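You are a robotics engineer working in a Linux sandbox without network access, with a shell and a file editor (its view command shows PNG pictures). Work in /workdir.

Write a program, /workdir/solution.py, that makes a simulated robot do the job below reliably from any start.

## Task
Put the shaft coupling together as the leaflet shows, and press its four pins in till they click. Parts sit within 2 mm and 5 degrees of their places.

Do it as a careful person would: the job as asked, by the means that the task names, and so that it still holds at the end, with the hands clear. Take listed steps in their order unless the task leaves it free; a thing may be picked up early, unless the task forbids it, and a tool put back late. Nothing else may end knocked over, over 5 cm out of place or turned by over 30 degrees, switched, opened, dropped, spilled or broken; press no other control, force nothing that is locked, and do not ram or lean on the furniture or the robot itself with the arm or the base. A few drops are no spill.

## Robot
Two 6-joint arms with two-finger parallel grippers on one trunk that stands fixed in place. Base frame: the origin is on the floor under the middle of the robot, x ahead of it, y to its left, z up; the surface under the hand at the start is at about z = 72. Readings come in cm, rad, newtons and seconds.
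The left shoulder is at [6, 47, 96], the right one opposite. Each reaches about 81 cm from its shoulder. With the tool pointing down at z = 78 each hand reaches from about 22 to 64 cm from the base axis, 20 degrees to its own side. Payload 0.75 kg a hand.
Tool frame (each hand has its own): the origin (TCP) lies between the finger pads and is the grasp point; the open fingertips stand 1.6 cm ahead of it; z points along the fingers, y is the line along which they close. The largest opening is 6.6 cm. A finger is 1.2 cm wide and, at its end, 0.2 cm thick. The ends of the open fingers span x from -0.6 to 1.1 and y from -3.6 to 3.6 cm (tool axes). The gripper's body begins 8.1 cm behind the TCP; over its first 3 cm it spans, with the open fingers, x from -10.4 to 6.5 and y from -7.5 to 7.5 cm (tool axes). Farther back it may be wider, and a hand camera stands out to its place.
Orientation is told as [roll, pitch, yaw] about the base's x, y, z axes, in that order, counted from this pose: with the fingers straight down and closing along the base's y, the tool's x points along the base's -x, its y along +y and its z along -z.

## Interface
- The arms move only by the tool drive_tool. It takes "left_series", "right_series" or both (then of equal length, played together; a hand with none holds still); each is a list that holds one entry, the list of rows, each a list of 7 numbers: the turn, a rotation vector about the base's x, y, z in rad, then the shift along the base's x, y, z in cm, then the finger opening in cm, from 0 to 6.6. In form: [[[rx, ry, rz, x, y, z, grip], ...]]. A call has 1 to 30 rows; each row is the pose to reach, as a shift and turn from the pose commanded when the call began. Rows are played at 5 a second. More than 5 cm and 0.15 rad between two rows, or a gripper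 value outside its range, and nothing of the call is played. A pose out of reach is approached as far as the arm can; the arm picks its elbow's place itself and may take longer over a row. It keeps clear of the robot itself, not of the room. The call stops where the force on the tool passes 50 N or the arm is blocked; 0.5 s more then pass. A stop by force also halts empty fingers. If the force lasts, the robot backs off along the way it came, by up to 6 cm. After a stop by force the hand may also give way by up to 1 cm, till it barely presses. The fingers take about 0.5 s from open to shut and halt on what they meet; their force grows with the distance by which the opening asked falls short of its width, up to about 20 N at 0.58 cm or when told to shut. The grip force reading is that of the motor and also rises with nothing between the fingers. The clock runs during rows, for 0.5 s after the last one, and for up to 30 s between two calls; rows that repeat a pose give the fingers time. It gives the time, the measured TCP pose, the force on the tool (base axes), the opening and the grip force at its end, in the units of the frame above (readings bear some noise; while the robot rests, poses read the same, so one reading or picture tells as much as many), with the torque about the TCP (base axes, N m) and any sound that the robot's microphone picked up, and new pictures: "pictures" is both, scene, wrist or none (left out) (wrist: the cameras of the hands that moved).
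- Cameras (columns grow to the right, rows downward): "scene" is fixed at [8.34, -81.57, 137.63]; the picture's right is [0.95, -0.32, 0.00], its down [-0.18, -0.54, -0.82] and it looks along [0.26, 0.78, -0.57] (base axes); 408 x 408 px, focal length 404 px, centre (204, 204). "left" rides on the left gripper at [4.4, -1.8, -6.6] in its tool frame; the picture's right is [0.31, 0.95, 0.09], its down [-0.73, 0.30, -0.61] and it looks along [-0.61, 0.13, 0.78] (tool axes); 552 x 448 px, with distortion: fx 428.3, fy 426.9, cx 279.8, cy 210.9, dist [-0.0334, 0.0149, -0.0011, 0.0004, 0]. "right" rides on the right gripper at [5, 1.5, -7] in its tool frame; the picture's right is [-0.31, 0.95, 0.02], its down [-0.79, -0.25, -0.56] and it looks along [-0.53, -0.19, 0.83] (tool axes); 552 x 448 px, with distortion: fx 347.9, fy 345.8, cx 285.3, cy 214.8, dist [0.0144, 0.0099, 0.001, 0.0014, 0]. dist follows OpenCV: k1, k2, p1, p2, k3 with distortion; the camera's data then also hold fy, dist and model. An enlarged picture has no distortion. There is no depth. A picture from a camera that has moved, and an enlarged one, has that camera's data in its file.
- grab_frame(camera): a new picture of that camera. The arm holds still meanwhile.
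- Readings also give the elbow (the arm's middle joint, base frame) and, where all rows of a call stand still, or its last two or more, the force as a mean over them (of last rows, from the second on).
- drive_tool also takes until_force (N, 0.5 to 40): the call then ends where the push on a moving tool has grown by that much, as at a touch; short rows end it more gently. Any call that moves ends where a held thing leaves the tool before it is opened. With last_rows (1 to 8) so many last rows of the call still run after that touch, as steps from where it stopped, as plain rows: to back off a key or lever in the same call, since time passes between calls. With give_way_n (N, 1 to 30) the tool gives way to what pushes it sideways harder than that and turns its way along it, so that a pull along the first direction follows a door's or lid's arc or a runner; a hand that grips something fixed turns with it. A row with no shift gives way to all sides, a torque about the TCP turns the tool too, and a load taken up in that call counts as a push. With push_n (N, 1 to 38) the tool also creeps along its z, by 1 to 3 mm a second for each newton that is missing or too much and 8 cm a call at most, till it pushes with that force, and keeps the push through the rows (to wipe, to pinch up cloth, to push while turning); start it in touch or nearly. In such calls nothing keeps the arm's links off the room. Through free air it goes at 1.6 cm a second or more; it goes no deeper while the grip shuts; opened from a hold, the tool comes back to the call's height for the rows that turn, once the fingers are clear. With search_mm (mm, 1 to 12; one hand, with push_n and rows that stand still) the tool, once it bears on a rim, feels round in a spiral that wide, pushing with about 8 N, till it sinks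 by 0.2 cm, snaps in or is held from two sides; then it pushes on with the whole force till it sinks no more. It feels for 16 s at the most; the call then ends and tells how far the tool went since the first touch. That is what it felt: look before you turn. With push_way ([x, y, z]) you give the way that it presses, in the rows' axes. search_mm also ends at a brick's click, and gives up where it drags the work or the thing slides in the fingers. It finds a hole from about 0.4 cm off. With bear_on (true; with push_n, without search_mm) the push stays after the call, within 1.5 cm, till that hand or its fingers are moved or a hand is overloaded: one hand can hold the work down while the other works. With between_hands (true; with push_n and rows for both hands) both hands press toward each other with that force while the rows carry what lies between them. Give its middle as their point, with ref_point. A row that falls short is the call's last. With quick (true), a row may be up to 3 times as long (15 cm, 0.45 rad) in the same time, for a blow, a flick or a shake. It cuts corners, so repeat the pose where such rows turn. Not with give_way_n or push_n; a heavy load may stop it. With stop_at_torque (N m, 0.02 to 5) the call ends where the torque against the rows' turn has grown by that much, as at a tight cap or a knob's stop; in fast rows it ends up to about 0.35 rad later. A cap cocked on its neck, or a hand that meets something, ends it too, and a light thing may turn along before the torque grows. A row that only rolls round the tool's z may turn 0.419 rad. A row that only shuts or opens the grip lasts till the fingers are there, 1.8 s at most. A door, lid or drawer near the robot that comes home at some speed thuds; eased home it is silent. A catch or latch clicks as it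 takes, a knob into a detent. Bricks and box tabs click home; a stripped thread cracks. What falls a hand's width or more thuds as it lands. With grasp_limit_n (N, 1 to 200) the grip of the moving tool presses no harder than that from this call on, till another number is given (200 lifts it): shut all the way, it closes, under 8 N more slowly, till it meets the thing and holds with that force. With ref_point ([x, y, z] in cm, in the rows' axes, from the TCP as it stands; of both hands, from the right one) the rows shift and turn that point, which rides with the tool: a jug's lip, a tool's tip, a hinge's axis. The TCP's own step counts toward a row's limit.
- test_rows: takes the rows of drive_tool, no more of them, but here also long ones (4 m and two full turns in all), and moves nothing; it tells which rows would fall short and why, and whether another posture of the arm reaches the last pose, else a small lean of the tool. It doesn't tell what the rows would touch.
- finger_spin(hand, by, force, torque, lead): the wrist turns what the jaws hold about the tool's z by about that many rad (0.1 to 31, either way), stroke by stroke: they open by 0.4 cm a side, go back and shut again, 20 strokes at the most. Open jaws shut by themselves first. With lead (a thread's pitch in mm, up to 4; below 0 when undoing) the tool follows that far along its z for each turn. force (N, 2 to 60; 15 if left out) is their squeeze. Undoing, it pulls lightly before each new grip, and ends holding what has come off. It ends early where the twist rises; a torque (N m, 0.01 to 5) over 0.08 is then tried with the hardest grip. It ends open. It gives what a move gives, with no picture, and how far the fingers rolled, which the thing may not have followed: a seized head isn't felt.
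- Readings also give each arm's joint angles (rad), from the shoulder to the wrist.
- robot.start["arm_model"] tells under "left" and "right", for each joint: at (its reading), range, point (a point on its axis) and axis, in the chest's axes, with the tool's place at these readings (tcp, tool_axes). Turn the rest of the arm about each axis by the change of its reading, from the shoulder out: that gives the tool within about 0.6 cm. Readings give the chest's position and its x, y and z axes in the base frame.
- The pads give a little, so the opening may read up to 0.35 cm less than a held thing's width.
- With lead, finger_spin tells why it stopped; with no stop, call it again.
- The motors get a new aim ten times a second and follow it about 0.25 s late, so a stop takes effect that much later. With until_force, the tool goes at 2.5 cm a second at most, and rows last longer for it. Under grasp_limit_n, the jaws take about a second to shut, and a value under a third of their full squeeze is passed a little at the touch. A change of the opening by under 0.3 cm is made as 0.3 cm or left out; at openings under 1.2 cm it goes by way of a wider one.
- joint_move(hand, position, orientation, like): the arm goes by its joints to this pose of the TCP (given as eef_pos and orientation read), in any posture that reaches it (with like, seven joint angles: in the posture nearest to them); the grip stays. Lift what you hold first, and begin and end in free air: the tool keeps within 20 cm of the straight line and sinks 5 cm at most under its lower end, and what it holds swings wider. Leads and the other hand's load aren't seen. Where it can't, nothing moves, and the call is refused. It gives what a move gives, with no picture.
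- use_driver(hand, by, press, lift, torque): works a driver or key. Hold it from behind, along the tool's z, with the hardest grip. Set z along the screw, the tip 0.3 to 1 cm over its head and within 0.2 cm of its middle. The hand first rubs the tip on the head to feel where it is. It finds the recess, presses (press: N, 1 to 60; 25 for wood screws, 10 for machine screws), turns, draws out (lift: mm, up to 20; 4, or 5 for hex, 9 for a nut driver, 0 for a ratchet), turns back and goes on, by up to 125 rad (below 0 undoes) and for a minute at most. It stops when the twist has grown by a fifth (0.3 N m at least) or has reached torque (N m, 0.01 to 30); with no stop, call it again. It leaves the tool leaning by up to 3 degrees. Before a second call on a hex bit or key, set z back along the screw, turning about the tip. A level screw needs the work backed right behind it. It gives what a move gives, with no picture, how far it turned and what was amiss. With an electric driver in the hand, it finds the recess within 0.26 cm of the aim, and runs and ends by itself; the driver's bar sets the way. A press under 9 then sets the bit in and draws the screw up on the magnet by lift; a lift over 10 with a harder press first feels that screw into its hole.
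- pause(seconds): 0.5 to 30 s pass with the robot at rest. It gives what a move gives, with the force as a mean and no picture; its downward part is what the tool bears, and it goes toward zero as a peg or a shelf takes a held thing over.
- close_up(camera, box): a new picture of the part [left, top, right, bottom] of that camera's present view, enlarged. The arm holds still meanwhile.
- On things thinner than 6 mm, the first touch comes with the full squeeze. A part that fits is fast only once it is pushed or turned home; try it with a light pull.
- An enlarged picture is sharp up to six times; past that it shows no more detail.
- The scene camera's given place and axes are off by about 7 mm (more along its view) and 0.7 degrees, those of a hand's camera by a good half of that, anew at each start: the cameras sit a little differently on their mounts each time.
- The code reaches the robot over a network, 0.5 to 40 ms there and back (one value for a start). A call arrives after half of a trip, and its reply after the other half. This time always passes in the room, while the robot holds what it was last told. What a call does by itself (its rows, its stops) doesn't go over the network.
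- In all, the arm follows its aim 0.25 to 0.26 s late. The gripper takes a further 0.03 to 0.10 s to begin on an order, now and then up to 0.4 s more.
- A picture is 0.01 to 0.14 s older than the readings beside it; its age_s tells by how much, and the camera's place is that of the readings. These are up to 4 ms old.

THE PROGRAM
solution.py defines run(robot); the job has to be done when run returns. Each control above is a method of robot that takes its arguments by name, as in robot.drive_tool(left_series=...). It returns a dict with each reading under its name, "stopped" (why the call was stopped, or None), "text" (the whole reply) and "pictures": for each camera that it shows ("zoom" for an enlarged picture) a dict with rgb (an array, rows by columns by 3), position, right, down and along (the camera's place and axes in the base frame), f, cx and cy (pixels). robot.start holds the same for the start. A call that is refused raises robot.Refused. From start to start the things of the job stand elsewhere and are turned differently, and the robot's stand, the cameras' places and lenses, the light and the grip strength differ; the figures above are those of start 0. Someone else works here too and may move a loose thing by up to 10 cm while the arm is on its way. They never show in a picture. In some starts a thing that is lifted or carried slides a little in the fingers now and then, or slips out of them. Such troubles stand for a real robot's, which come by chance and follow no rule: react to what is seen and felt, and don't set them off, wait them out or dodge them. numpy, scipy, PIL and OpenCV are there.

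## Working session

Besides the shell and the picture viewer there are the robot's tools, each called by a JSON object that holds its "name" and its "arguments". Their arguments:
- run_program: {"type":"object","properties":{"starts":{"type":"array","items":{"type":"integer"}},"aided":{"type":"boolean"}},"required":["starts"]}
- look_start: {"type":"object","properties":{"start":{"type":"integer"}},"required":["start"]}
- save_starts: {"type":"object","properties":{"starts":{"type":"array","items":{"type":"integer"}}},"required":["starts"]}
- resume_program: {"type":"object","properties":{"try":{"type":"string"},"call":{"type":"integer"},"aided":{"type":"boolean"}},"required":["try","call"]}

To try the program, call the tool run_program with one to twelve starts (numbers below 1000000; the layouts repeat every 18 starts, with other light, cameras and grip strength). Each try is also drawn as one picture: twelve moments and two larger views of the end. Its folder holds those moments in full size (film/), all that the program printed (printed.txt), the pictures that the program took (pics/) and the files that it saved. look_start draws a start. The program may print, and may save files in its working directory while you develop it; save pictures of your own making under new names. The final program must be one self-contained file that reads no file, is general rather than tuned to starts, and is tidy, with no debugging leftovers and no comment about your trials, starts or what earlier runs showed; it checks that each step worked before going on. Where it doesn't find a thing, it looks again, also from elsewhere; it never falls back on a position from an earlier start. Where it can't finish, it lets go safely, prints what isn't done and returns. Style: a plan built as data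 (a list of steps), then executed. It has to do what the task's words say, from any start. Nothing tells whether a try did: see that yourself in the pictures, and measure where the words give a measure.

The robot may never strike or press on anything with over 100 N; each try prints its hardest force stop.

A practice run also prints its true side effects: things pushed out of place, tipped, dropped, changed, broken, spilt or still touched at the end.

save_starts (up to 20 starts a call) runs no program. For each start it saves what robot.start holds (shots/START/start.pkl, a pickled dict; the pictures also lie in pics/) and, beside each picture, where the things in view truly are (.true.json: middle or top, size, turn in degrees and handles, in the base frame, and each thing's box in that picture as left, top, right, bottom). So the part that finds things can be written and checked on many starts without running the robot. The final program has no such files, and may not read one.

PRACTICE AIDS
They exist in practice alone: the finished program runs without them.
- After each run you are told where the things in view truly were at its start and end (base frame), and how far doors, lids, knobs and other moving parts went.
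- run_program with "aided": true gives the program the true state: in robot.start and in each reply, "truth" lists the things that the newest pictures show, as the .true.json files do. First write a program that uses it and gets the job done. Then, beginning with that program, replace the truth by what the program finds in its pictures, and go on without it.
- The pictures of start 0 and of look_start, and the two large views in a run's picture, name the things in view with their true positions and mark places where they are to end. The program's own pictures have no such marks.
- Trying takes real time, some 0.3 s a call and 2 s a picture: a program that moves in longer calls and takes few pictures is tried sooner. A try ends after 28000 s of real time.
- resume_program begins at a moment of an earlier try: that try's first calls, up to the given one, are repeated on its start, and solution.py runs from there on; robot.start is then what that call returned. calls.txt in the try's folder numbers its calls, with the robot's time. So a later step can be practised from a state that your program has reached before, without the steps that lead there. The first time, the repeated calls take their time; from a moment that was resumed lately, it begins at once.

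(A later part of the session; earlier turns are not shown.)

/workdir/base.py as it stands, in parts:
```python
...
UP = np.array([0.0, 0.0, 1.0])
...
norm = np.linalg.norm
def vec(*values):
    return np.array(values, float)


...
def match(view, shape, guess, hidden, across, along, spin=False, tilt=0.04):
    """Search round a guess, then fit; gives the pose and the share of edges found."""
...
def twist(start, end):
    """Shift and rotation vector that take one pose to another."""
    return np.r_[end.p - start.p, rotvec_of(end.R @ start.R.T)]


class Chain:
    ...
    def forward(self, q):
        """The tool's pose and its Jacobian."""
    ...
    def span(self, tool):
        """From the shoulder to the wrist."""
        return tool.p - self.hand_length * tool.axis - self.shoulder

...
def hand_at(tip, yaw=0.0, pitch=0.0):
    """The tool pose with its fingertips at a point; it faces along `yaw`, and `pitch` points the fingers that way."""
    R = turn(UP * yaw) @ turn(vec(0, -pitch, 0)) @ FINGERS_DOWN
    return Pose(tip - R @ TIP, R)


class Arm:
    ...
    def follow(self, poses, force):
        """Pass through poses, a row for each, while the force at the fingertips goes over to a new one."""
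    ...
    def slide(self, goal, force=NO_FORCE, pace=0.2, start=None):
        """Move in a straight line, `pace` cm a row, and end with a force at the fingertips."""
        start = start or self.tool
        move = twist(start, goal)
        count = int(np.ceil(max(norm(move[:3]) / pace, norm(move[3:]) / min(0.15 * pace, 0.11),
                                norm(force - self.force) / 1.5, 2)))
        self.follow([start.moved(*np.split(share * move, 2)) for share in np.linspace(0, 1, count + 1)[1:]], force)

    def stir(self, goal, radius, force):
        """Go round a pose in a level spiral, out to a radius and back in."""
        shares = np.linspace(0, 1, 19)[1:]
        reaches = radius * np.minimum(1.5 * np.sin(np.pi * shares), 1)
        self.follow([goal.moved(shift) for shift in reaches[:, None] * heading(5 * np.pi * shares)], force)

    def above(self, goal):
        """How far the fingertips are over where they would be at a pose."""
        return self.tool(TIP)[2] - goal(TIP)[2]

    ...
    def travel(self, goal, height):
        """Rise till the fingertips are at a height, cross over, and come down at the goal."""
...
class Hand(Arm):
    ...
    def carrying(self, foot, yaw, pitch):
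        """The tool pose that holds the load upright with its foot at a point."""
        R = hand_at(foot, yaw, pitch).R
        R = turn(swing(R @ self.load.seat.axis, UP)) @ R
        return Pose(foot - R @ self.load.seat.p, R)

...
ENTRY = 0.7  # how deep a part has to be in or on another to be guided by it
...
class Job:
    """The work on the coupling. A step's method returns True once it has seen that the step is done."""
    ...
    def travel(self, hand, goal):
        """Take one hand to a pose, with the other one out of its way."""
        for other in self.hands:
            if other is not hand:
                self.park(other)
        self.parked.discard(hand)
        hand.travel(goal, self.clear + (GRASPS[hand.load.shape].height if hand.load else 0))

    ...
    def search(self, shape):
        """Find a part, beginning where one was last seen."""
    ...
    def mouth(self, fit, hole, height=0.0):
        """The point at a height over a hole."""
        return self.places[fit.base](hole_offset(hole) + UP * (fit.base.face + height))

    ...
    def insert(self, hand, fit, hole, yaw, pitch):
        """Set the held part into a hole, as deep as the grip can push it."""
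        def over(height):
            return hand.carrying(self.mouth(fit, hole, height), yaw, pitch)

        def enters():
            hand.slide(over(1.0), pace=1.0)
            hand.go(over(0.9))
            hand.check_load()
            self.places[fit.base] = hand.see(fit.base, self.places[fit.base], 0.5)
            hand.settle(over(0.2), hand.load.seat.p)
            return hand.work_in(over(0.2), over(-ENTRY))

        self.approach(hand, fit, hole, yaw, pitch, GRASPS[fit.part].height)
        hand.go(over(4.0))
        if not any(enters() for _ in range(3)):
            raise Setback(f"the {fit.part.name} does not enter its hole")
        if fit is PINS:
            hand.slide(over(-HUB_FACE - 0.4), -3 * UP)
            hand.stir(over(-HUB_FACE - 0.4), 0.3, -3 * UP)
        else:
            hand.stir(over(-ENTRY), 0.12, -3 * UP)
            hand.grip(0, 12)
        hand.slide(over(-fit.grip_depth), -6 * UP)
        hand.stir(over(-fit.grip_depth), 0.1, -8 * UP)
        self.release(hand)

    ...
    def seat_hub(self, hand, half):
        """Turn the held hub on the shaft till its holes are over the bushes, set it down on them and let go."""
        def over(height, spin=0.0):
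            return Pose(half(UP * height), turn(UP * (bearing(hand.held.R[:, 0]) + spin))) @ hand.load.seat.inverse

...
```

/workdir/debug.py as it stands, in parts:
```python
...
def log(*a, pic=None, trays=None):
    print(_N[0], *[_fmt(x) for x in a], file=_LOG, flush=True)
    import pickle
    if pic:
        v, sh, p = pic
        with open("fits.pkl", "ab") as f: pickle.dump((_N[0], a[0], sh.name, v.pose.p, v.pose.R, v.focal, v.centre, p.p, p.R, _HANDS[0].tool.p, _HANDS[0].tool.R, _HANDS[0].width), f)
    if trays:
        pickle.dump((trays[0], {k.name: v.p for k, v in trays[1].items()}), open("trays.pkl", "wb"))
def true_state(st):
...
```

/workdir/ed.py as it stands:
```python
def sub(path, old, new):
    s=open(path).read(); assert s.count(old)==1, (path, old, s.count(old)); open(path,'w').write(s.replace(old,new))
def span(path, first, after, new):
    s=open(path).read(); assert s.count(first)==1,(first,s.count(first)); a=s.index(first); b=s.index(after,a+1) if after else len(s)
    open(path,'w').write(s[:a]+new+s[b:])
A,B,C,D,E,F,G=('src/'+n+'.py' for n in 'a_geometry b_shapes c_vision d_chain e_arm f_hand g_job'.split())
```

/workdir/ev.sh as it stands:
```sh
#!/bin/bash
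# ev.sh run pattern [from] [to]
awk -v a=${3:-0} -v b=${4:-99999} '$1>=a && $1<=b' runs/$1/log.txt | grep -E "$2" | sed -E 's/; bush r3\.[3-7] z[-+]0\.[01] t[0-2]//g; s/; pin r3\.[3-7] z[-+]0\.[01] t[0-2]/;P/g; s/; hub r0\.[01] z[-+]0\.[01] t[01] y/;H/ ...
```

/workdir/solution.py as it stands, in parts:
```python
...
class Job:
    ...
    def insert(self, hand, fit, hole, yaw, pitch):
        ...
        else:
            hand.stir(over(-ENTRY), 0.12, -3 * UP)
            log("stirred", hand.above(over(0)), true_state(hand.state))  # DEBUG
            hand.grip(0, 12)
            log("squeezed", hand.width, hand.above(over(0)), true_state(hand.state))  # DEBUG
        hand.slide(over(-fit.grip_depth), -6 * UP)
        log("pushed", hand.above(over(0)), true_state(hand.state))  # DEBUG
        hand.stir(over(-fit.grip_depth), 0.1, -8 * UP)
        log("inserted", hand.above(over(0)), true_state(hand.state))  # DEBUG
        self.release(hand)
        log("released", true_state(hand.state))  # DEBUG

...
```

{"name": "run_program", "arguments": {"starts": [13,3,4], "aided": true}}

```text
start 13: the program ran to its end; ended at 762 s after 624 calls; force stops 0; side effects: none; picture: runs/023_start13/film.png
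truly, at the start (base frame, cm): coupling half middle [47.1, -15.3, 75.9], turned -12.0 degrees; coupling hub middle [43.6, 8.0, 74.5], turned -30.0 degrees; rubber bush middle [33.5, 18.4, 73.4], turned 39.0 degrees; rubber bush middle [34.5, 10.7, 73.4], turned 116.0 degrees; rubber bush middle [33.0, 6.6, 73.4], turned -31.0 degrees; rubber bush middle [34.2, 3.0, 73.4], turned 105.0 degrees; coupling pin middle [31.9, -37.5, 74.5], turned -77.0 degrees; coupling pin middle [32.9, -45.5, 74.5], turned -148.0 degrees; coupling pin middle [41.2, -36.5, 74.5], turned -72.0 degrees; coupling pin middle [42.5, -46.1, 74.5], turned 150.0 degrees; coupling bush tray middle [40.6, 9.3, 72.8], turned -88.0 degrees; coupling pin tray middle [38.6, -43.0, 73.1], turned -90.0 degrees; flapped carton near flap middle [64.3, -9.2, 81.4], turned to 186.0 degrees (shut 0.0, open 186.0); shaft coupling leaflet middle [65.8, -43.2, 85.3], turned -90.0 degrees; steel sleeve middle [64.2, 17.5, 78.7], turned 46.0 degrees; rusty steel sleeve middle [67.4, 16.6, 81.3], turned -159.0 degrees
truly, at the end (base frame, cm): coupling half middle [32.2, -8.6, 75.9], turned 2.0 degrees; coupling hub middle [32.1, -8.6, 78.9], turned -88.0 degrees; rubber bush middle [29.7, -11.1, 76.0], turned 3.0 degrees; rubber bush middle [29.6, -6.2, 76.0], turned 95.0 degrees; coupling pin middle [29.8, -11.1, 77.3], turned -46.0 degrees; coupling pin middle [29.6, -6.2, 77.4], turned -44.0 degrees; coupling pin middle [34.7, -11.0, 77.3], turned 20.0 degrees; coupling pin middle [34.6, -6.0, 77.3], turned -160.0 degrees; coupling pin tray middle [38.6, -43.0, 73.1], turned -90.0 degrees; shaft coupling leaflet middle [65.8, -43.2, 85.3], turned -90.0 degrees; coupling bush tray middle [40.6, 9.3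, 72.8], turned -88.0 degrees
truly, parts that move: flapped carton near flap turns from 0 (shut) to 186 (open) degrees: 186 at the start, 186 to 186 on the way, 186 at the end
clicks 4 time 761.9
T half[32.2, -8.6, 75.9]/2/0; hub r0.1 z-0.1 t0 y0; bush r3.5 z-0.1 t0; bush r3.5 z-0.1 t0; bush r3.5 z-0.1 t0; bush r3.5 z-0.1 t0; pin r3.5 z-0.1 t0; pin r3.5 z+0.0 t0; pin r3.5 z-0.1 t0; pin r3.5 z-0.1 t0
calls 624 real 1218 cpu 19

start 3: the program ran to its end; ended at 843 s after 706 calls; force stops 0; side effects: none; picture: runs/023_start3/film.png
truly, at the start (base frame, cm): coupling half middle [31.8, -9.3, 75.9], turned 25.0 degrees; coupling hub middle [41.2, 9.4, 74.4], turned -23.0 degrees; rubber bush middle [33.7, 21.9, 73.3], turned 150.0 degrees; rubber bush middle [31.0, 18.0, 73.3], turned 114.0 degrees; rubber bush middle [30.0, 12.4, 73.3], turned 82.0 degrees; rubber bush middle [28.2, 4.9, 73.3], turned -136.0 degrees; coupling pin middle [31.0, -24.6, 74.4], turned -150.0 degrees; coupling pin middle [28.5, -36.3, 74.4], turned -71.0 degrees; coupling pin middle [38.5, -27.5, 74.4], turned -21.0 degrees; coupling pin middle [38.5, -32.8, 74.4], turned -30.0 degrees; coupling bush tray middle [36.2, 12.5, 72.7], turned -102.0 degrees; flapped carton near flap middle [59.2, -4.5, 83.9], turned to 165.4 degrees (shut 0.0, open 186.0); shaft coupling leaflet middle [57.9, -36.9, 85.3], turned -93.0 degrees; coupling pin tray middle [33.7, -30.0, 73.0], turned -93.0 degrees; steel sleeve middle [62.3, 28.4, 79.0], turned 103.0 degrees; steel sleeve middle [64.6, 26.9, 79.6], turned 50.0 degrees
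truly, at the end (base frame, cm): coupling half middle [27.9, -1.8, 75.8], turned 20.0 degrees; coupling hub middle [27.9, -1.8, 78.9], turned -70.0 degrees; rubber bush middle [24.7, -0.3, 76.0], turned 121.0 degrees; rubber bush middle [31.0, -3.3, 76.0], turned 97.0 degrees; rubber bush middle [26.4, -5.0, 76.0], turned 66.0 degrees; rubber bush middle [29.3, 1.4, 76.0], turned -138.0 degrees; coupling pin middle [26.3, -5.0, 77.4], turned -127.0 degrees; coupling pin middle [24.7, -0.3, 77.3], turned 26.0 degrees; coupling pin middle [31.0, -3.3, 77.3], turned -46.0 degrees; coupling pin middle [29.4, 1.4, 77.3], turned -8.0 degrees; coupling pin tray middle [33.7, -30.0, 73.0], turned -93.0 degrees; shaft coupling leaflet middle [57.9, -36.9, 85.3], turned -93.0 degrees; coupling bush tray middle [36.2, 12.5, 72.7], turned -102.0 degrees
truly, parts that move: flapped carton near flap turns from 0 (shut) to 186 (open) degrees: 165.4 at the start, 165.4 to 165.4 on the way, 165.4 at the end; flapped carton right flap turns from 0 (shut) to 178 (open) degrees: 156.8 at the start, 156.8 to 156.8 on the way, 156.8 at the end; flapped carton left flap turns from 0 (shut) to 130 (open) degrees: 126.4 at the start, 126.4 to 126.4 on the way, 126.4 at the end
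set pin 1 into the hub: stopped in row 6 (right hand): the held thing left the tool; the commanded pose is now the measured one
clicks 4 time 843.4
T half[27.9, -1.8, 75.8]/20/0; hub r0.0 z+0.0 t0 y0; bush r3.5 z+0.0 t0; bush r3.4 z+0.0 t0; bush r3.5 z+0.0 t0; bush r3.5 z+0.0 t0; pin r3.6 z+0.1 t1; pin r3.5 z+0.0 t0; pin r3.4 z+0.0 t0; pin r3.5 z+0.0 t0
calls 706 real 1363 cpu 21

start 4: the program ran to its end; ended at 711 s after 580 calls; force stops 0; side effects: none; picture: runs/023_start4/film.png
truly, at the start (base frame, cm): coupling half middle [44.3, -1.0, 76.7], turned -72.0 degrees; coupling hub middle [32.2, -21.7, 75.2], turned -162.0 degrees; rubber bush middle [42.9, -32.3, 74.1], turned -117.0 degrees; rubber bush middle [40.8, -24.0, 74.1], turned -139.0 degrees; rubber bush middle [44.0, -19.7, 74.1], turned 67.0 degrees; rubber bush middle [40.8, -15.1, 74.1], turned 122.0 degrees; coupling pin middle [40.2, 27.4, 75.2], turned -56.0 degrees; coupling pin middle [40.8, 19.5, 75.2], turned -101.0 degrees; coupling pin middle [50.9, 24.8, 75.2], turned -174.0 degrees; coupling pin middle [50.9, 15.9, 75.2], turned 177.0 degrees; coupling pin tray middle [46.7, 22.3, 73.8], turned -93.0 degrees; coupling bush tray middle [37.1, -22.8, 73.5], turned 88.0 degrees; flapped carton near flap middle [66.2, 0.8, 83.2], turned to 177.7 degrees (shut 0.0, open 186.0); steel sleeve middle [72.7, 24.3, 79.5], turned 88.0 degrees; steel sleeve middle [72.9, 27.4, 79.5], turned 35.0 degrees; steel sleeve middle [69.6, 37.8, 79.8], turned 88.0 degrees
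truly, at the end (base frame, cm): coupling half middle [34.9, -1.5, 76.7], turned -70.0 degrees; coupling hub middle [35.0, -1.5, 79.7], turned -160.0 degrees; coupling pin middle [38.1, -3.0, 78.2], turned -86.0 degrees; coupling pin middle [36.4, 1.6, 78.1], turned -149.0 degrees; coupling pin middle [33.4, -4.7, 78.1], turned 127.0 degrees; coupling pin middle [31.8, -0.1, 78.1], turned 154.0 degrees; coupling bush tray middle [37.1, -22.8, 73.5], turned 88.0 degrees; coupling pin tray middle [46.7, 22.3, 73.8], turned -93.0 degrees; shaft coupling leaflet middle [65.1, -32.7, 86.1], turned -98.0 degrees; steel sleeve middle [69.6, 37.8, 79.8], turned 88.0 degrees
truly, parts that move: flapped carton near flap turns from 0 (shut) to 186 (open) degrees: 177.7 at the start, 177.7 to 177.7 on the way, 177.7 at the end; flapped carton right flap turns from 0 (shut) to 178 (open) degrees: 165.8 at the start, 165.8 to 165.8 on the way, 165.8 at the end
clicks 4 time 711.0
T half[34.9, -1.5, 76.7]/-70/0; hub r0.1 z-0.1 t0 y0; bush r3.4 z-0.1 t0; bush r3.6 z-0.1 t0; bush r3.5 z-0.1 t1; pin r3.5 z+0.0 t0; pin r3.4 z-0.1 t0; pin r3.5 z-0.1 t0; pin r3.4 z-0.1 t0
calls 580 real 1102 cpu 17
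```

```bash
cd /workdir && cat > ins.py <<'EOF'
import sys,re
# follow the newest part through each insertion
for run in sys.argv[1:]:
    old=[];out=[]
    for l in open(f'runs/{run}/log.txt'):
        w=l.split()
        if len(w)<2: continue
        kind='pin' if ' hub r' in l else 'bush'
        parts=[(float(a),int(b)) for a,b in re.findall(kind+r' r[\d.]+ z([-+\d.]+) t(\d+)',l)]
        if w[1]=='filled': old=parts; out=[]
        elif w[1] in('work','stirred','squeezed','pushed','inserted','released','SETBACK'):
            s=list(parts)
            for x in old:
                if len(s)>1: s.remove(min(s,key=lambda y:abs(y[0]-x[0])*10+abs(y[1]-x[1])))
            v=re.search(r'\[(.*?)\]',l).group(1).split()[-1] if w[1]=='work' else '' if w[1] in('released','SETBACK') else w[2]
            out.append(f"{w[1][:2]}{v}"+(f":{s[0][0]}t{s[0][1]}" if s else ''))
            if w[1] in('released','SETBACK'): print(run[4:],w[0],kind,' '.join(out)); out=[]
EOF
python3 ins.py 023_start13 023_start3 023_start4; ./ev.sh 023_start13 "press " | sed -E 's/ T.*//' | head -14
```

```text
start13 100 bush wo0.06:1.3t1 st-0.70:1.3t0 sq1.63:1.3t0 pu-0.73:1.3t0 in-0.79:1.2t0 re:1.2t0
start13 139 bush wo0.08:1.2t0 st-0.74:1.2t1 sq1.65:1.2t1 pu-0.75:1.2t1 in-0.78:1.2t0 re:1.2t2
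start13 181 bush wo-0.02:1.2t9 st-0.90:1.2t10 sq1.65:1.2t11 pu-1.03:1.2t11 in-1.09:1.1t12 re:0.9t20
start13 221 bush wo0.19:1.3t1 wo-0.08:1.3t3 st-0.85:-0.1t0 sq1.65:-0.1t0 pu-0.86:-0.1t0 in-0.86:-0.1t0 re:-0.1t0
start13 406 pin wo-0.17:1.9t0 pu-1.84:1.0t1 in-1.85:0.9t2 re:0.9t1
start13 447 pin wo-0.:2.1t0 pu-1.73:1.1t1 in-1.79:1.0t1 re:1.0t1
start13 491 pin wo-0.17:1.9t1 pu-1.79:1.1t2 in-1.89:1.0t2 re:1.0t3
start13 529 pin wo-0.08:2.0t0 pu-1.75:1.1t1 in-1.83:1.0t2 re:1.0t2
start3 99 bush wo0.16:0.9t0 wo0.1:0.8t0 st-0.84:0.6t0 sq1.62:0.6t0 pu-0.95:0.5t0 in-0.99:0.5t1 re:0.5t1
start3 140 bush wo0.39:1.0t0 wo0.3:1.0t1 wo0.19:0.9t2 wo0.13:0.9t1 st-0.57:0.9t1 sq1.60:0.9t1 pu-0.59:0.9t1 in-0.72:0.7t1 re:0.7t1
start3 177 bush wo0.11:1.0t3 st-0.60:1.0t3 sq1.60:1.0t3 pu-0.78:0.8t4 in-0.84:0.8t3 re:0.8t3
start3 234 bush wo0.11:0.9t1 st-0.63:0.9t1 sq1.60:0.9t1 pu-0.84:0.6t1 in-0.99:0.5t2 re:0.5t2
start3 428 pin SE
start3 470 pin wo-0.12:2.0t1 pu-1.79:1.1t0 in-1.82:1.0t1 re:1.0t1
start3 513 pin wo-0.19:2.0t0 pu-1.66:1.2t0 in-1.81:1.0t1 re:1.0t1
start3 554 pin wo-0.16:2.0t0 pu-1.79:1.1t0 in-1.93:1.1t1 re:0.9t0
start3 613 pin wo-0.04:2.1t0 pu-1.80:1.0t0 in-1.88:1.0t1 re:1.0t1
start4 91 bush wo0.11:0.9t1 st-0.62:0.9t2 sq1.64:0.9t2 pu-0.64:0.9t2 in-0.90:0.6t2 re:0.6t2
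start4 136 bush wo0.18:1.0t0 wo0.13:0.9t2 st-0.61:0.9t3 sq1.64:0.9t3 pu-0.63:0.9t3 in-0.66:0.9t3 re:0.9t3
start4 174 bush wo0.09:0.9t0 st-0.65:0.9t2 sq1.64:0.9t2 pu-0.66:0.9t2 in-0.89:0.6t2 re:0.6t2
start4 213 bush wo0.36:1.2t3 wo0.2:1.1t5 wo0.06:1.0t5 st-0.67:1.0t5 sq1.60:1.0t5 pu-0.70:1.1t5 in-0.73:0.9t5 re:0.9t5
start4 373 pin wo-0.33:1.7t1 pu-1.71:1.1t1 in-1.78:1.1t1 re:1.0t1
start4 411 pin wo-0.2:1.8t0 pu-1.51:1.3t0 in-1.74:1.1t0 re:1.0t0
start4 450 pin wo-0.15:1.9t0 pu-1.81:1.0t1 in-1.82:1.0t1 re:1.0t1
start4 487 pin wo-0.14:1.9t1 pu-1.69:1.1t1 in-1.71:1.0t1 re:1.0t1
221 ===== press the bushes home
240 press 3.00 [0.02 0.05 1.45] F [-3.10 -3.60 5.90]
241 press 7.00 [0.03 0.07 1.41] F [0.80 -0.40 8.80]
242 press 11.00 [0.03 0.06 1.41] F [-1.60 -2.70 11.10]
243 press 15.00 [-0.01 0.08 1.16] F [-1.20 -3.70 15.80]
244 press 15.00 [-0.01 0.08 1.16] F [0.80 -1.90 18.90]
245 press 17.50 [-0. 0.08 1.14] F [0.70 -0.50 21.50]
246 press 20.00 [-0.01 0.08 1.12] F [0.50 -2.20 22.50]
247 press 22.50 [-0.01 0.07 0.95] F [1.40 -2.80 24.20]
248 press 22.50 [-0.02 0.09 0.89] F [0.20 -1.80 25.30]
249 press 25.00 [-0.04 0.07 0.41] F [1.70 0.60 24.20]
250 press 25.00 [-0.15 -0.01 -0.08] F [2.20 -1.30 24.20]
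266 press 3.00 [0.04 -0.06 0.52] F [-0.10 -0.10 1.50]
267 press 3.00 [-0.17 -0.04 0.14] F [0.00 1.40 9.80]
```

```bash
cd /workdir && ./ev.sh 023_start3 "." 405 445; ./ev.sh 023_start13 "took|load|spot half|stance|work in|stirred|released" 145 221;  cat runs/023_start*/log.txt | grep " press " | python3 -c "
import sys,re,collections,numpy as np
d=collections.defaultdict(list)
for l in sys.stdin:
    m=re.match(r'\d+ press ([\d.]+).*F \[(.*?)\]',l)
    if m: d[float(m.group(1))].append(np.linalg.norm([float(x) for x in m.group(2).split()]))
for k in sorted(d): print(k,len(d[k]),np.percentile(d[k],[0,50,100]).round(1))"
```

```text
406 spot hub 0.81 [27.45 -1.98 77.23] off [-0.03 0.02 0.06] lean [0.24 0.09]
406 hub on half [0.03 0.03 4.93] -0.50 T 27.9,-1.7/20/0;H-1
406 ===== set pin 1 into the hub
412 spot hub 0.74 [28.63 -2.46 76.76] off [1.19 -0.51 -0.47] lean [-0.15 0.85]
412 warm [0.19 0.16 0.31 0.12]
412 filled [] T 27.9,-1.7/20/0;H-1
415 lens right 0.97 [0.01 0.01 -0.02]
416 spot pin 0.84 [37.57 -33.83 71.88] off [-0.46 -0.1 -0.34] lean [0.71 -2.57]
419 spot pin 0.77 [38.73 -32.95 72.41] off [-0.1 0.54 0.12] lean [-1.06 -0.]
419 stance 1 [63.22 0.]
422 spot pin 0.77 [38.63 -33.09 72.33] off [-0.1 0.1 -0.07] lean [-0.12 -0.24]
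427 took pin 1.48 [0.24 -0.02 5.01] [0. 0. -1.]
428 SETBACK stopped in row 6 (right hand): the held thing left the tool; the commanded pose is now the measured one T 27.9,-1.7/20/0;H-1
428 ===== set pin 1 into the hub
432 spot hub 0.76 [28.51 -2.45 76.74] off [0.01 0.04 0.01] lean [-0. -0.07]
432 warm [0.22 0.12 0.28 0.12]
432 filled [] T 27.9,-1.7/20/0;H-1
436 spot pin 0.83 [37.63 -34.06 71.91] off [-0.4 -0.05 -0.31] lean [0.73 -2.42]
439 spot pin 0.78 [38.69 -33.12 72.39] off [-0.13 0.58 0.09] lean [-0.97 -0.17]
439 stance 1 [63.22 0.]
442 spot pin 0.79 [38.59 -33.31 72.36] off [-0.14 0.04 -0.02] lean [-0.25 -0.17]
154 stance 1 [-82.96 5.73]
161 took bush 1.89 [0.29 -0.05 2.76] [-0.1 0. -1.]
169 load bush 0.74 [0.15 -0.01 2.68] [-0.09 0. -1.] 1.89
174 work in 0.10 [-0.02 0.08 -0.02] T 32.3,-8.8/0/0; bush r3.6 z+1.2 t2; bush r3.6 z+1.2 t0; bush r3.4 z+1.2 t9
175 stirred -0.90 T 32.3,-8.8/0/0; bush r3.6 z+1.2 t2; bush r3.5 z+1.2 t0; bush r3.4 z+1.2 t10
181 released T 32.2,-8.6/2/0; bush r3.6 z+1.2 t2; bush r3.6 z+1.2 t0; bush r3.4 z+0.9 t20
193 stance 2 [-66.81 0.]
200 took bush 1.82 [0.23 0.01 2.76] [0. -0. -1.]
208 load bush 0.77 [0.12 -0.01 2.4] [0.01 -0. -1.] 1.82
213 work in 0.10 [0.08 -0.04 0.19] T 32.2,-8.6/2/0; bush r3.6 z+1.2 t2; bush r3.6 z+1.2 t0; bush r3.4 z+0.9 t20; bush r3.4 z+1.3 t1
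214 work in 0.20 [0.07 -0.05 -0.08] T 32.2,-8.6/2/0; bush r3.6 z+1.2 t2; bush r3.6 z+1.2 t0; bush r3.4 z+0.9 t19; bush r3.5 z+1.3 t3
215 stirred -0.85 T 32.2,-8.6/2/0; bush r3.6 z+1.2 t2; bush r3.5 z+1.2 t0; bush r3.5 z+1.3 t6
221 released T 32.2,-8.6/2/0; bush r3.6 z+1.2 t2; bush r3.5 z+1.2 t0; bush r3.4 z+1.0 t17
3.0 57 [ 1.   5.7 11.9]
7.0 30 [ 5.9  9.2 14.8]
11.0 33 [ 6.5 11.1 15.5]
15.0 30 [10.6 15.6 19.1]
17.5 22 [13.5 19.5 21.9]
20.0 12 [14.  22.5 27.7]
22.5 9 [19.3 24.8 28.6]
25.0 14 [22.5 25.1 28.8]
27.5 5 [25.4 31.7 33.4]
30.0 4 [22. 35. 39.]
```

```bash
cd /workdir && ./ev.sh 023_start3 "." 178 234 | cut -c1-110; ./ev.sh 023_start3 "took|load" ; sed -n 426,430p runs/023_start3/calls.txt
```

```text
182 spot half 0.67 [27.09 -2.95 72.31] off [0.19 -0.11 -0.04] lean [0.35 0.14]
182 warm [1.00 0.00 1.00 1.00]
182 filled [0 2 3] T 27.6,-2.6/20/0; bush r3.6 z+0.8 t3; bush r3.5 z+0.7 t1; bush r3.5 z+0.5 t1
204 spot bush 0.80 [27.95 4.29 73.] off [-0.09 -0.03 0.78] lean [0.84 0.27]
207 spot bush 0.82 [27.86 4.84 72.69] off [0.04 0.17 -0.32] lean [-0.5 0.39]
207 stance 1 [-64.31 0.]
210 spot bush 0.81 [27.87 4.67 72.65] off [0.1 -0.06 -0.05] lean [-0.09 0.19]
214 took bush 1.82 [0.23 0. 2.9] [-0. -0. -1.]
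218 spot half 0.64 [27.16 -2.93 72.3] off [0.1 -0.05 -0.] lean [-0.29 0.01]
222 load bush 0.79 [0.11 0. 2.58] [-0. -0. -1.] 1.82
223 spot half 0.57 [27.25 -2.97 72.34] off [0.1 0.02 0.03] lean [-0.1 0.19]
227 work in 0.10 [0.03 0.05 0.11] T 27.6,-2.7/20/0; bush r3.5 z+0.8 t3; bush r3.5 z+0.7 t1; bush r3.4 z+0.5 t1
228 stirred -0.63 T 27.6,-2.7/20/0; bush r3.5 z+0.8 t3; bush r3.5 z+0.7 t1; bush r3.4 z+0.5 t1; bush r3.5 z+0.
229 squeezed 1.60 -0.63 T 27.6,-2.7/20/0; bush r3.5 z+0.8 t3; bush r3.5 z+0.7 t1; bush r3.4 z+0.5 t1; bush r3.
230 pushed -0.84 T 27.6,-2.7/20/0; bush r3.5 z+0.8 t3; bush r3.5 z+0.7 t1; bush r3.4 z+0.5 t1; bush r3.6 z+0.6
231 inserted -0.99 T 27.5,-2.5/21/0; bush r3.5 z+0.8 t3; bush r3.6 z+0.7 t1; bush r3.5 z+0.5 t1; bush r3.5 z+0
234 released T 27.4,-2.5/22/0; bush r3.5 z+0.8 t3; bush r3.6 z+0.7 t1; bush r3.5 z+0.5 t1; bush r3.5 z+0.5 t2
234 ===== press the bushes home
51 took half 1.76 [0.25 0.07 7.26] [0. -0. -1.]
77 took bush 1.85 [0.21 -0. 2.73] [0. -0. -1.]
85 load bush 0.76 [0.16 -0.01 2.6] [0. 0. -1.] 1.85
119 took bush 1.82 [0.2 0.01 2.73] [0. 0. -1.]
127 load bush 0.78 [0.31 0.01 2.64] [-0.01 -0.01 -1.] 1.82
159 took bush 1.82 [0.22 0.05 2.77] [0. 0. -1.]
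167 load bush 0.78 [0.5 -0. 2.58] [-0. -0.01 -1.] 1.82
214 took bush 1.82 [0.23 0. 2.9] [-0. -0. -1.]
222 load bush 0.79 [0.11 0. 2.58] [-0. -0. -1.] 1.82
385 took hub 3.78 [0.23 0.03 3.96] [-0. -0. -1.]
386 load hub 0.71 [0.12 -0.01 3.69] [0. 0. -1.] 3.78
392 load hub 0.78 [0.1 -0. 3.7] [0.01 0. -1.] 3.78
400 load hub 0.78 [0.1 -0. 3.7] [0.01 -0. -1.] 3.78
427 took pin 1.48 [0.24 -0.02 5.01] [0. 0. -1.]
447 took pin 1.48 [0.32 -0.04 5.1] [-0. 0. -1.]
455 load pin 0.69 [0.07 0.05 4.83] [0. -0.02 -1.] 1.48
493 took pin 1.46 [0.21 0.01 4.98] [0. 0. -1.]
501 load pin 0.73 [0.16 0.03 4.89] [0. -0.01 -1.] 1.46
536 took pin 1.46 [0.22 -0.06 5.05] [0. 0. -1.]
544 load pin 0.78 [0.04 -0.02 4.77] [0.01 0. -1.] 1.46
595 took pin 1.46 [0.27 -0.04 5.05] [0. 0. -1.]
603 load pin 0.73 [0.3 0.02 4.86] [-0.01 -0.01 -1.] 1.46
426 514.5 s drive_tool
427 515.6 s drive_tool
428 517.2 s drive_tool
429 520.6 s drive_tool
430 521.3 s joint_move
```

```bash
cd /workdir && python3 - <<'EOF'
from ed import *
span(G,'''            hand.stir(over(-ENTRY), 0.12''','''        log("inserted"''','''            hand.follow([over(-fit.grip_depth, spin) for spin in 0.3 * np.sin(np.linspace(0, 2 * np.pi, 25))], -3 * UP)
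            log("stirred", hand.above(over(0)), true_state(hand.state))  # DEBUG
        hand.slide(over(-fit.grip_depth), -6 * UP)
''')
sub(G,'''        def over(height):
            return hand.carrying(self.mouth(fit, hole, height), yaw, pitch)''','''        def over(height, spin=0.0):
            return hand.carrying(self.mouth(fit, hole, height), yaw + spin, pitch)''')
EOF
cat > build.sh <<'EOF'
#!/bin/bash
# build.sh [debug [extra python]]
cd /workdir
cat src/*.py | grep -v '# DEBUG' > base.py
if [ "$1" = debug ]; then cat src/*.py debug.py > solution.py; echo "$2" >> solution.py; else cp base.py solution.py; fi
python3 -m py_compile solution.py
python3 lint.py solution.py
EOF
./build.sh debug "del PLAN[6:]"
```

```text
(no output)
```

{"name": "run_program", "arguments": {"starts": [13,0], "aided": true}}

```text
start 13: the program ran to its end; ended at 258 s after 219 calls; force stops 0; side effects: none; picture: runs/024_start13/film.png
truly, at the start (base frame, cm): coupling half middle [47.1, -15.3, 75.9], turned -12.0 degrees; coupling hub middle [43.6, 8.0, 74.5], turned -30.0 degrees; rubber bush middle [33.5, 18.4, 73.4], turned 39.0 degrees; rubber bush middle [34.5, 10.7, 73.4], turned 116.0 degrees; rubber bush middle [33.0, 6.6, 73.4], turned -31.0 degrees; rubber bush middle [34.2, 3.0, 73.4], turned 105.0 degrees; coupling pin middle [31.9, -37.5, 74.5], turned -77.0 degrees; coupling pin middle [32.9, -45.5, 74.5], turned -148.0 degrees; coupling pin middle [41.2, -36.5, 74.5], turned -72.0 degrees; coupling pin middle [42.5, -46.1, 74.5], turned 150.0 degrees; coupling bush tray middle [40.6, 9.3, 72.8], turned -88.0 degrees; coupling pin tray middle [38.6, -43.0, 73.1], turned -90.0 degrees; flapped carton near flap middle [64.3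, -9.2, 81.4], turned to 186.0 degrees (shut 0.0, open 186.0); shaft coupling leaflet middle [65.8, -43.2, 85.3], turned -90.0 degrees; steel sleeve middle [64.2, 17.5, 78.7], turned 46.0 degrees; rusty steel sleeve middle [67.4, 16.6, 81.3], turned -159.0 degrees
truly, at the end (base frame, cm): coupling half middle [31.5, -9.1, 75.9], turned -20.0 degrees; coupling hub middle [43.6, 8.0, 74.5], turned -30.0 degrees; rubber bush middle [28.3, -10.5, 77.2], turned -19.0 degrees; rubber bush middle [32.9, -12.2, 77.3], turned 99.0 degrees; rubber bush middle [34.8, -7.8, 77.1], turned -3.0 degrees; rubber bush middle [30.1, -6.0, 77.4], turned 93.0 degrees; coupling pin middle [31.9, -37.5, 74.5], turned -77.0 degrees; coupling pin middle [32.9, -45.5, 74.5], turned -148.0 degrees; coupling pin middle [41.2, -36.5, 74.5], turned -72.0 degrees; coupling pin middle [42.5, -46.1, 74.5], turned 150.0 degrees; coupling bush tray middle [40.6, 9.3, 72.8], turned -88.0 degrees; coupling pin tray middle [38.6, -43.0, 73.1], turned -90.0 degrees; flapped carton near flap middle [64.3, -9.2, 81.4], turned to 186.0 degrees (shut 0.0, open 186.0); shaft coupling leaflet middle [65.8, -43.2, 85.3], turned -90.0 degrees; steel sleeve middle [64.2, 17.5, 78.7], turned 46.0 degrees; rusty steel sleeve middle [67.4, 16.6, 81.3], turned -159.0 degrees
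truly, parts that move: flapped carton near flap turns from 0 (shut) to 186 (open) degrees: 186 at the start, 186 to 186 on the way, 186 at the end
clicks 0 time 257.8
T half[31.5, -9.1, 75.9]/-20/0; bush r3.5 z+1.1 t12; bush r3.4 z+1.2 t4; bush r3.5 z+1.0 t16; bush r3.4 z+1.3 t0
calls 219 real 307 cpu 9

start 0: the program ran to its end; ended at 358 s after 315 calls; force stops 0; side effects: none; picture: runs/024_start0/film.png
truly, at the start (base frame, cm): coupling half middle [32.0, -2.9, 75.8], turned -50.0 degrees; coupling hub middle [37.3, -22.1, 74.4], turned -140.0 degrees; rubber bush middle [24.4, -18.1, 73.3], turned 38.0 degrees; rubber bush middle [27.0, -24.7, 73.3], turned -86.0 degrees; rubber bush middle [27.9, -28.9, 73.3], turned 54.0 degrees; rubber bush middle [28.6, -33.5, 73.3], turned 22.0 degrees; coupling pin middle [32.7, 30.0, 74.4], turned 12.0 degrees; coupling pin middle [34.9, 22.3, 74.4], turned -179.0 degrees; coupling pin middle [43.2, 30.0, 74.4], turned 86.0 degrees; coupling pin middle [45.9, 23.9, 74.4], turned 94.0 degrees; coupling pin tray middle [39.6, 26.4, 73.0], turned -80.0 degrees; flapped carton near flap middle [59.3, 5.7, 81.4], turned to 186.0 degrees (shut 0.0, open 186.0); coupling bush tray middle [32.2, -25.7, 72.7], turned -78.0 degrees; shaft coupling leaflet middle [61.1, -27.6, 85.3], turned -92.0 degrees; steel sleeve middle [65.0, 37.4, 79.0], turned 101.0 degrees; steel sleeve middle [67.3, 35.8, 79.5], turned 48.0 degrees
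truly, at the end (base frame, cm): coupling half middle [35.2, -1.0, 75.8], turned -45.0 degrees; coupling hub middle [37.3, -22.1, 74.4], turned -140.0 degrees; rubber bush middle [35.2, -4.5, 77.0], turned 30.0 degrees; rubber bush middle [38.8, -1.0, 76.8], turned -78.0 degrees; rubber bush middle [31.7, -0.9, 77.0], turned 59.0 degrees; coupling pin middle [32.7, 30.0, 74.4], turned 12.0 degrees; coupling pin middle [43.2, 30.0, 74.4], turned 86.0 degrees; coupling bush tray middle [32.2, -25.7, 72.7], turned -78.0 degrees; flapped carton near flap middle [59.3, 5.7, 81.4], turned to 186.0 degrees (shut 0.0, open 186.0); coupling pin tray middle [39.6, 26.4, 73.0], turned -80.0 degrees; shaft coupling leaflet middle [61.1, -27.6, 85.3], turned -92.0 degrees; flapped carton middle [74.2, 4.0, 77.0], turned -97.0 degrees; crumpled plastic bag middle [74.6, 2.6, 84.2]; steel sleeve middle [65.0, 37.4, 79.0], turned 101.0 degrees; steel sleeve middle [67.3, 35.8, 79.5], turned 48.0 degrees; flapped carton left flap middle [75.2, 13.3, 85.2], turned to 116.8 degrees (shut 0.0, open 130.0)
truly, parts that move: flapped carton near flap turns from 0 (shut) to 186 (open) degrees: 186 at the start, 186 to 186 on the way, 186 at the end; flapped carton left flap turns from 0 (shut) to 130 (open) degrees: 116.8 at the start, 116.8 to 116.8 on the way, 116.8 at the end
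set bush 2 into the coupling half: stopped (right hand): the arm was blocked (hand on the robot's body); the commanded pose is now the measured one
set bush 4 into the coupling half: stopped (right hand): the arm was blocked (hand on the robot's body); the commanded pose is now the measured one
set bush 4 into the coupling half: stopped (right hand): the arm was blocked (hand on the robot's body); the commanded pose is now the measured one
set bush 4 into the coupling half: stopped (right hand): the arm was blocked (hand on the robot's body); the commanded pose is now the measured one
clicks 0 time 358.1
T half[35.2, -1.0, 75.8]/-45/0; bush r3.5 z+1.0 t0; bush r3.6 z+0.8 t6; bush r3.5 z+1.0 t7; bush r3.4 z+1.1 t24
calls 310 real 403 cpu 12
```

```bash
cd /workdir && python3 ins.py 024_start13 024_start0
```

```text
start13 102 bush wo0.03:1.2t1 st-0.88:1.2t2 in-0.88:1.2t3 re:1.2t4
start13 140 bush wo0.12:1.3t1 st-0.82:1.3t3 in-0.83:1.3t3 re:1.1t12
start13 182 bush wo0.4:1.3t1 wo0.26:1.3t2 wo0.16:1.3t4 wo0.01:1.2t5 st-0.79:1.3t14 in-0.80:1.3t14 re:1.0t17
start13 219 bush wo0.25:1.3t1 wo-0.05:1.3t1 st-0.88:1.3t1 in-0.88:1.3t1 re:1.3t0
start0 107 bush wo0.27:1.2t15 wo-0.04:1.1t16 st-0.79:1.1t24 in-0.80:1.1t24 re:1.1t24
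start0 126 bush SE:1.1t24
start0 164 bush wo0.31:1.1t3 wo0.26:1.1t4 wo0.11:1.0t6 st-0.88:0.8t6 in-0.87:0.8t6 re:0.8t6
start0 203 bush wo0.31:1.1t2 wo0.27:1.1t3 wo0.25:1.1t4 wo0.16:1.1t6 st-0.66:1.0t7 in-0.67:1.0t7 re:1.0t7
start0 222 bush SE:1.1t24
start0 241 bush SE:1.1t24
start0 260 bush SE:1.1t24
start0 310 bush wo0.29:1.1t0 wo0.27:1.1t0 wo0.19:1.1t0 wo0.15:1.1t1 st-0.83:1.0t0 in-0.83:1.0t0 re:1.0t0
```

```bash
cd /workdir && ./ev.sh 024_start0 "." 108 128 | cut -c1-140; ./ev.sh 024_start0 "refused|took|spot bush" 200 300 | cut -c1-100; sed -n 120,128p runs/024_start0/calls.txt; ls runs/024_start0/film
```

```text
112 spot half 0.75 [35.06 -0.29 72.39] off [0.44 -0.26 0.02] lean [0.2 0.12]
112 warm [0.00 1.00 0.00 0.00]
112 filled [1] T 35.2,-0.4/-49/0; bush r3.4 z+1.1 t24
116 spot bush 0.81 [26.95 -16.69 73.22] off [-0.03 -0.26 0.65] lean [-1.24 2.98]
119 spot bush 0.82 [23.84 -18.13 72.71] off [-1.7 -0.85 -0.02] lean [1.58 -1.57]
119 stance 0 [42.73 0.]
122 spot bush 0.79 [24.35 -18. 72.68] off [0.16 -0.23 -0.06] lean [0.77 0.79]
124 joint_move refused
126 SETBACK stopped (right hand): the arm was blocked (hand on the robot's body); the commanded pose is now the measured one T 35.2,-0.4/-49
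126 ===== set bush 2 into the half
212 spot bush 0.80 [26.16 -16.83 73.14] off [0.19 -0.22 0.57] lean [-1.02 2.25]
215 spot bush 0.81 [24. -18.15 72.68] off [-1.09 -0.84 -0.16] lean [1.44 -0.89]
218 spot bush 0.79 [24.33 -17.99 72.68] off [0.13 -0.17 -0.05] lean [0.66 0.7]
220 joint_move refused
231 spot bush 0.81 [24.73 -17.29 73.18] off [-0.03 -0.02 0.61] lean [-0.12 1.29]
234 spot bush 0.80 [24.16 -18.04 72.71] off [0.02 -0.69 -0.44] lean [0.63 -0.05]
237 spot bush 0.78 [24.36 -17.99 72.67] off [0.19 -0.09 -0.06] lean [0.66 0.92]
239 joint_move refused
250 spot bush 0.80 [24.69 -17.33 73.14] off [-0.04 -0.02 0.58] lean [-0.16 1.17]
253 spot bush 0.81 [24.17 -18.02 72.72] off [0.03 -0.62 -0.4] lean [0.59 0.04]
256 spot bush 0.79 [24.36 -17.98 72.69] off [0.2 -0.09 -0.04] lean [0.72 0.92]
258 joint_move refused
269 spot bush 0.81 [24.7 -17.33 73.15] off [-0.04 -0.04 0.58] lean [-0.11 1.18]
272 spot bush 0.80 [24.19 -18.06 72.73] off [0.04 -0.68 -0.39] lean [0.78 0.14]
275 spot bush 0.77 [24.36 -17.97 72.67] off [0.2 -0.08 -0.08] lean [0.54 0.83]
277 joint_move refused
287 took bush 1.77 [0.25 0.2 2.61] [0. -0. -1.]
120 118.6 s drive_tool
121 119.4 s joint_move
122 119.4 s close_up
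123 120.9 s drive_tool
124 121.7 s joint_move
125 122.4 s drive_tool
126 123.1 s joint_move
127 124.6 s drive_tool
128 127.0 s drive_tool
00_0s.png
01_19s.png
02_44s.png
03_63s.png
04_85s.png
05_104s.png
06_136s.png
07_165s.png
08_205s.png
09_245s.png
10_305s.png
11_358s.png
```

View /workdir/runs/024_start0/film.png

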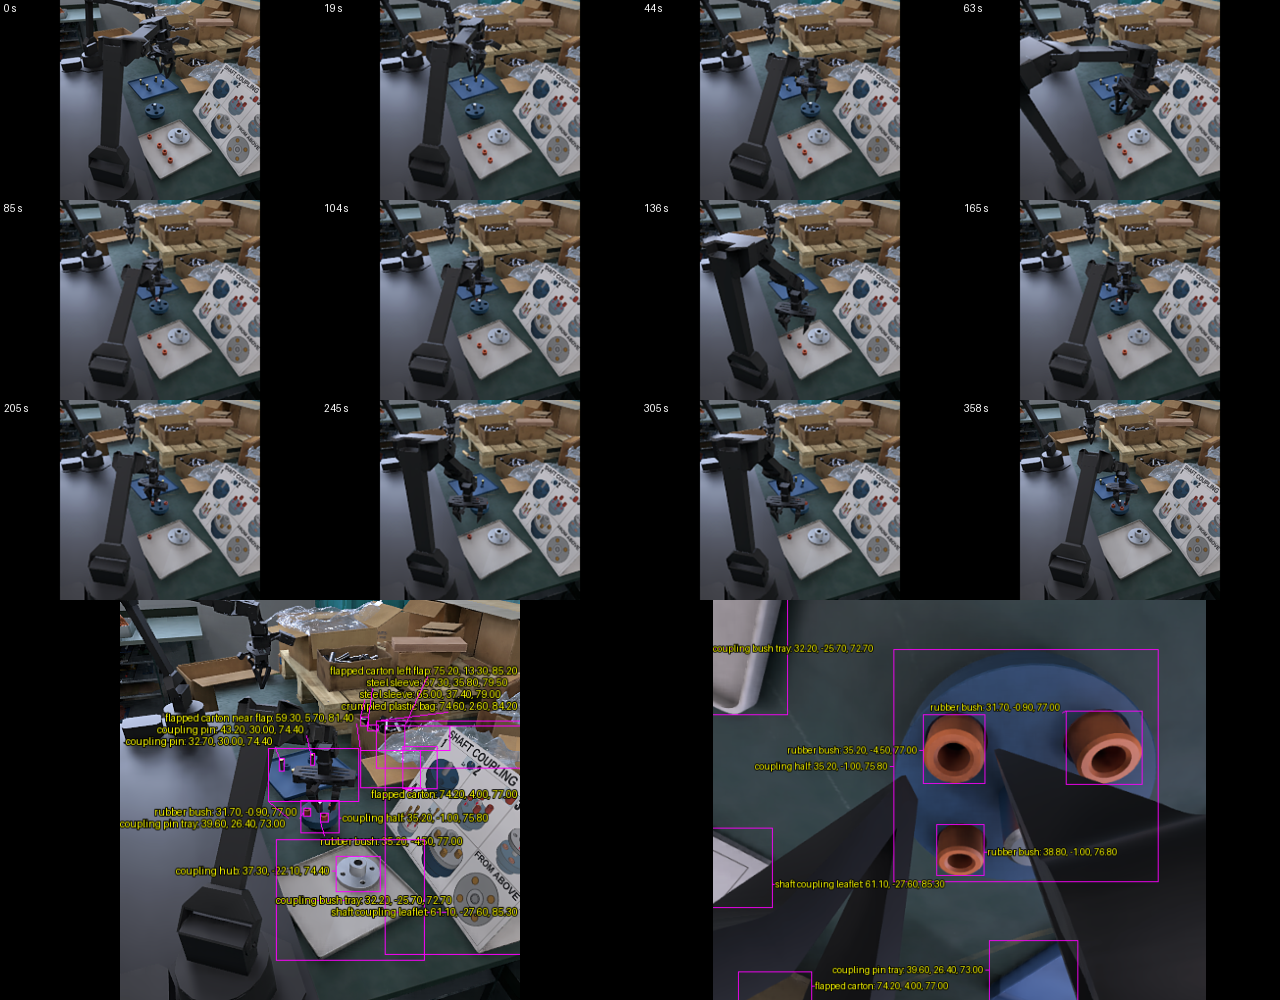

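```bash
cd /workdir && cat > x1.py <<'EOF'
def run(robot):
    job = Job(robot)
    for hand in job.hands:
        s = 1 if hand.side == "left" else -1
        job.travel(hand, hand_at(vec(36, s * 18, 88)))
        start = hand.chain.forward(hand.command)[0]
        first = True
        for y, z in ((18, 73), (18, 76), (18, 80), (18, 85), (35, 73), (0, 73)):
          for pitch in (0, -0.2, 0.3):
            if pitch and (y, z) != (18, 73): continue
            out = []
            for yaw in (-60, -30, 0, 15, 30, 45, 60, 75, 90, 120):
                xs = np.arange(31, 16.1, -0.5)
                moves = [twist(start, hand_at(vec(x, s * y, z), np.radians(-s * yaw), pitch)) for x in xs]
                r = robot.test_rows(**{hand.side + "_series": [[np.r_[m[3:], m[:3], 3.3].tolist() for m in moves]]})
                if first: print({k: v for k, v in r.items() if k != "pictures"}.keys(), r["text"][:700]); first = False
                import re
                m = re.search(r"rows? (\d+)", r["text"])
                out.append(f"{yaw}:{xs[int(m.group(1)) - 1] if m else None}")
                log(hand.side, y, z, pitch, yaw, r["text"][:400])
            print(hand.side, y, z, pitch, *out)
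EOF
./build.sh debug "$(cat x1.py)"
```

```text
(no output)
```

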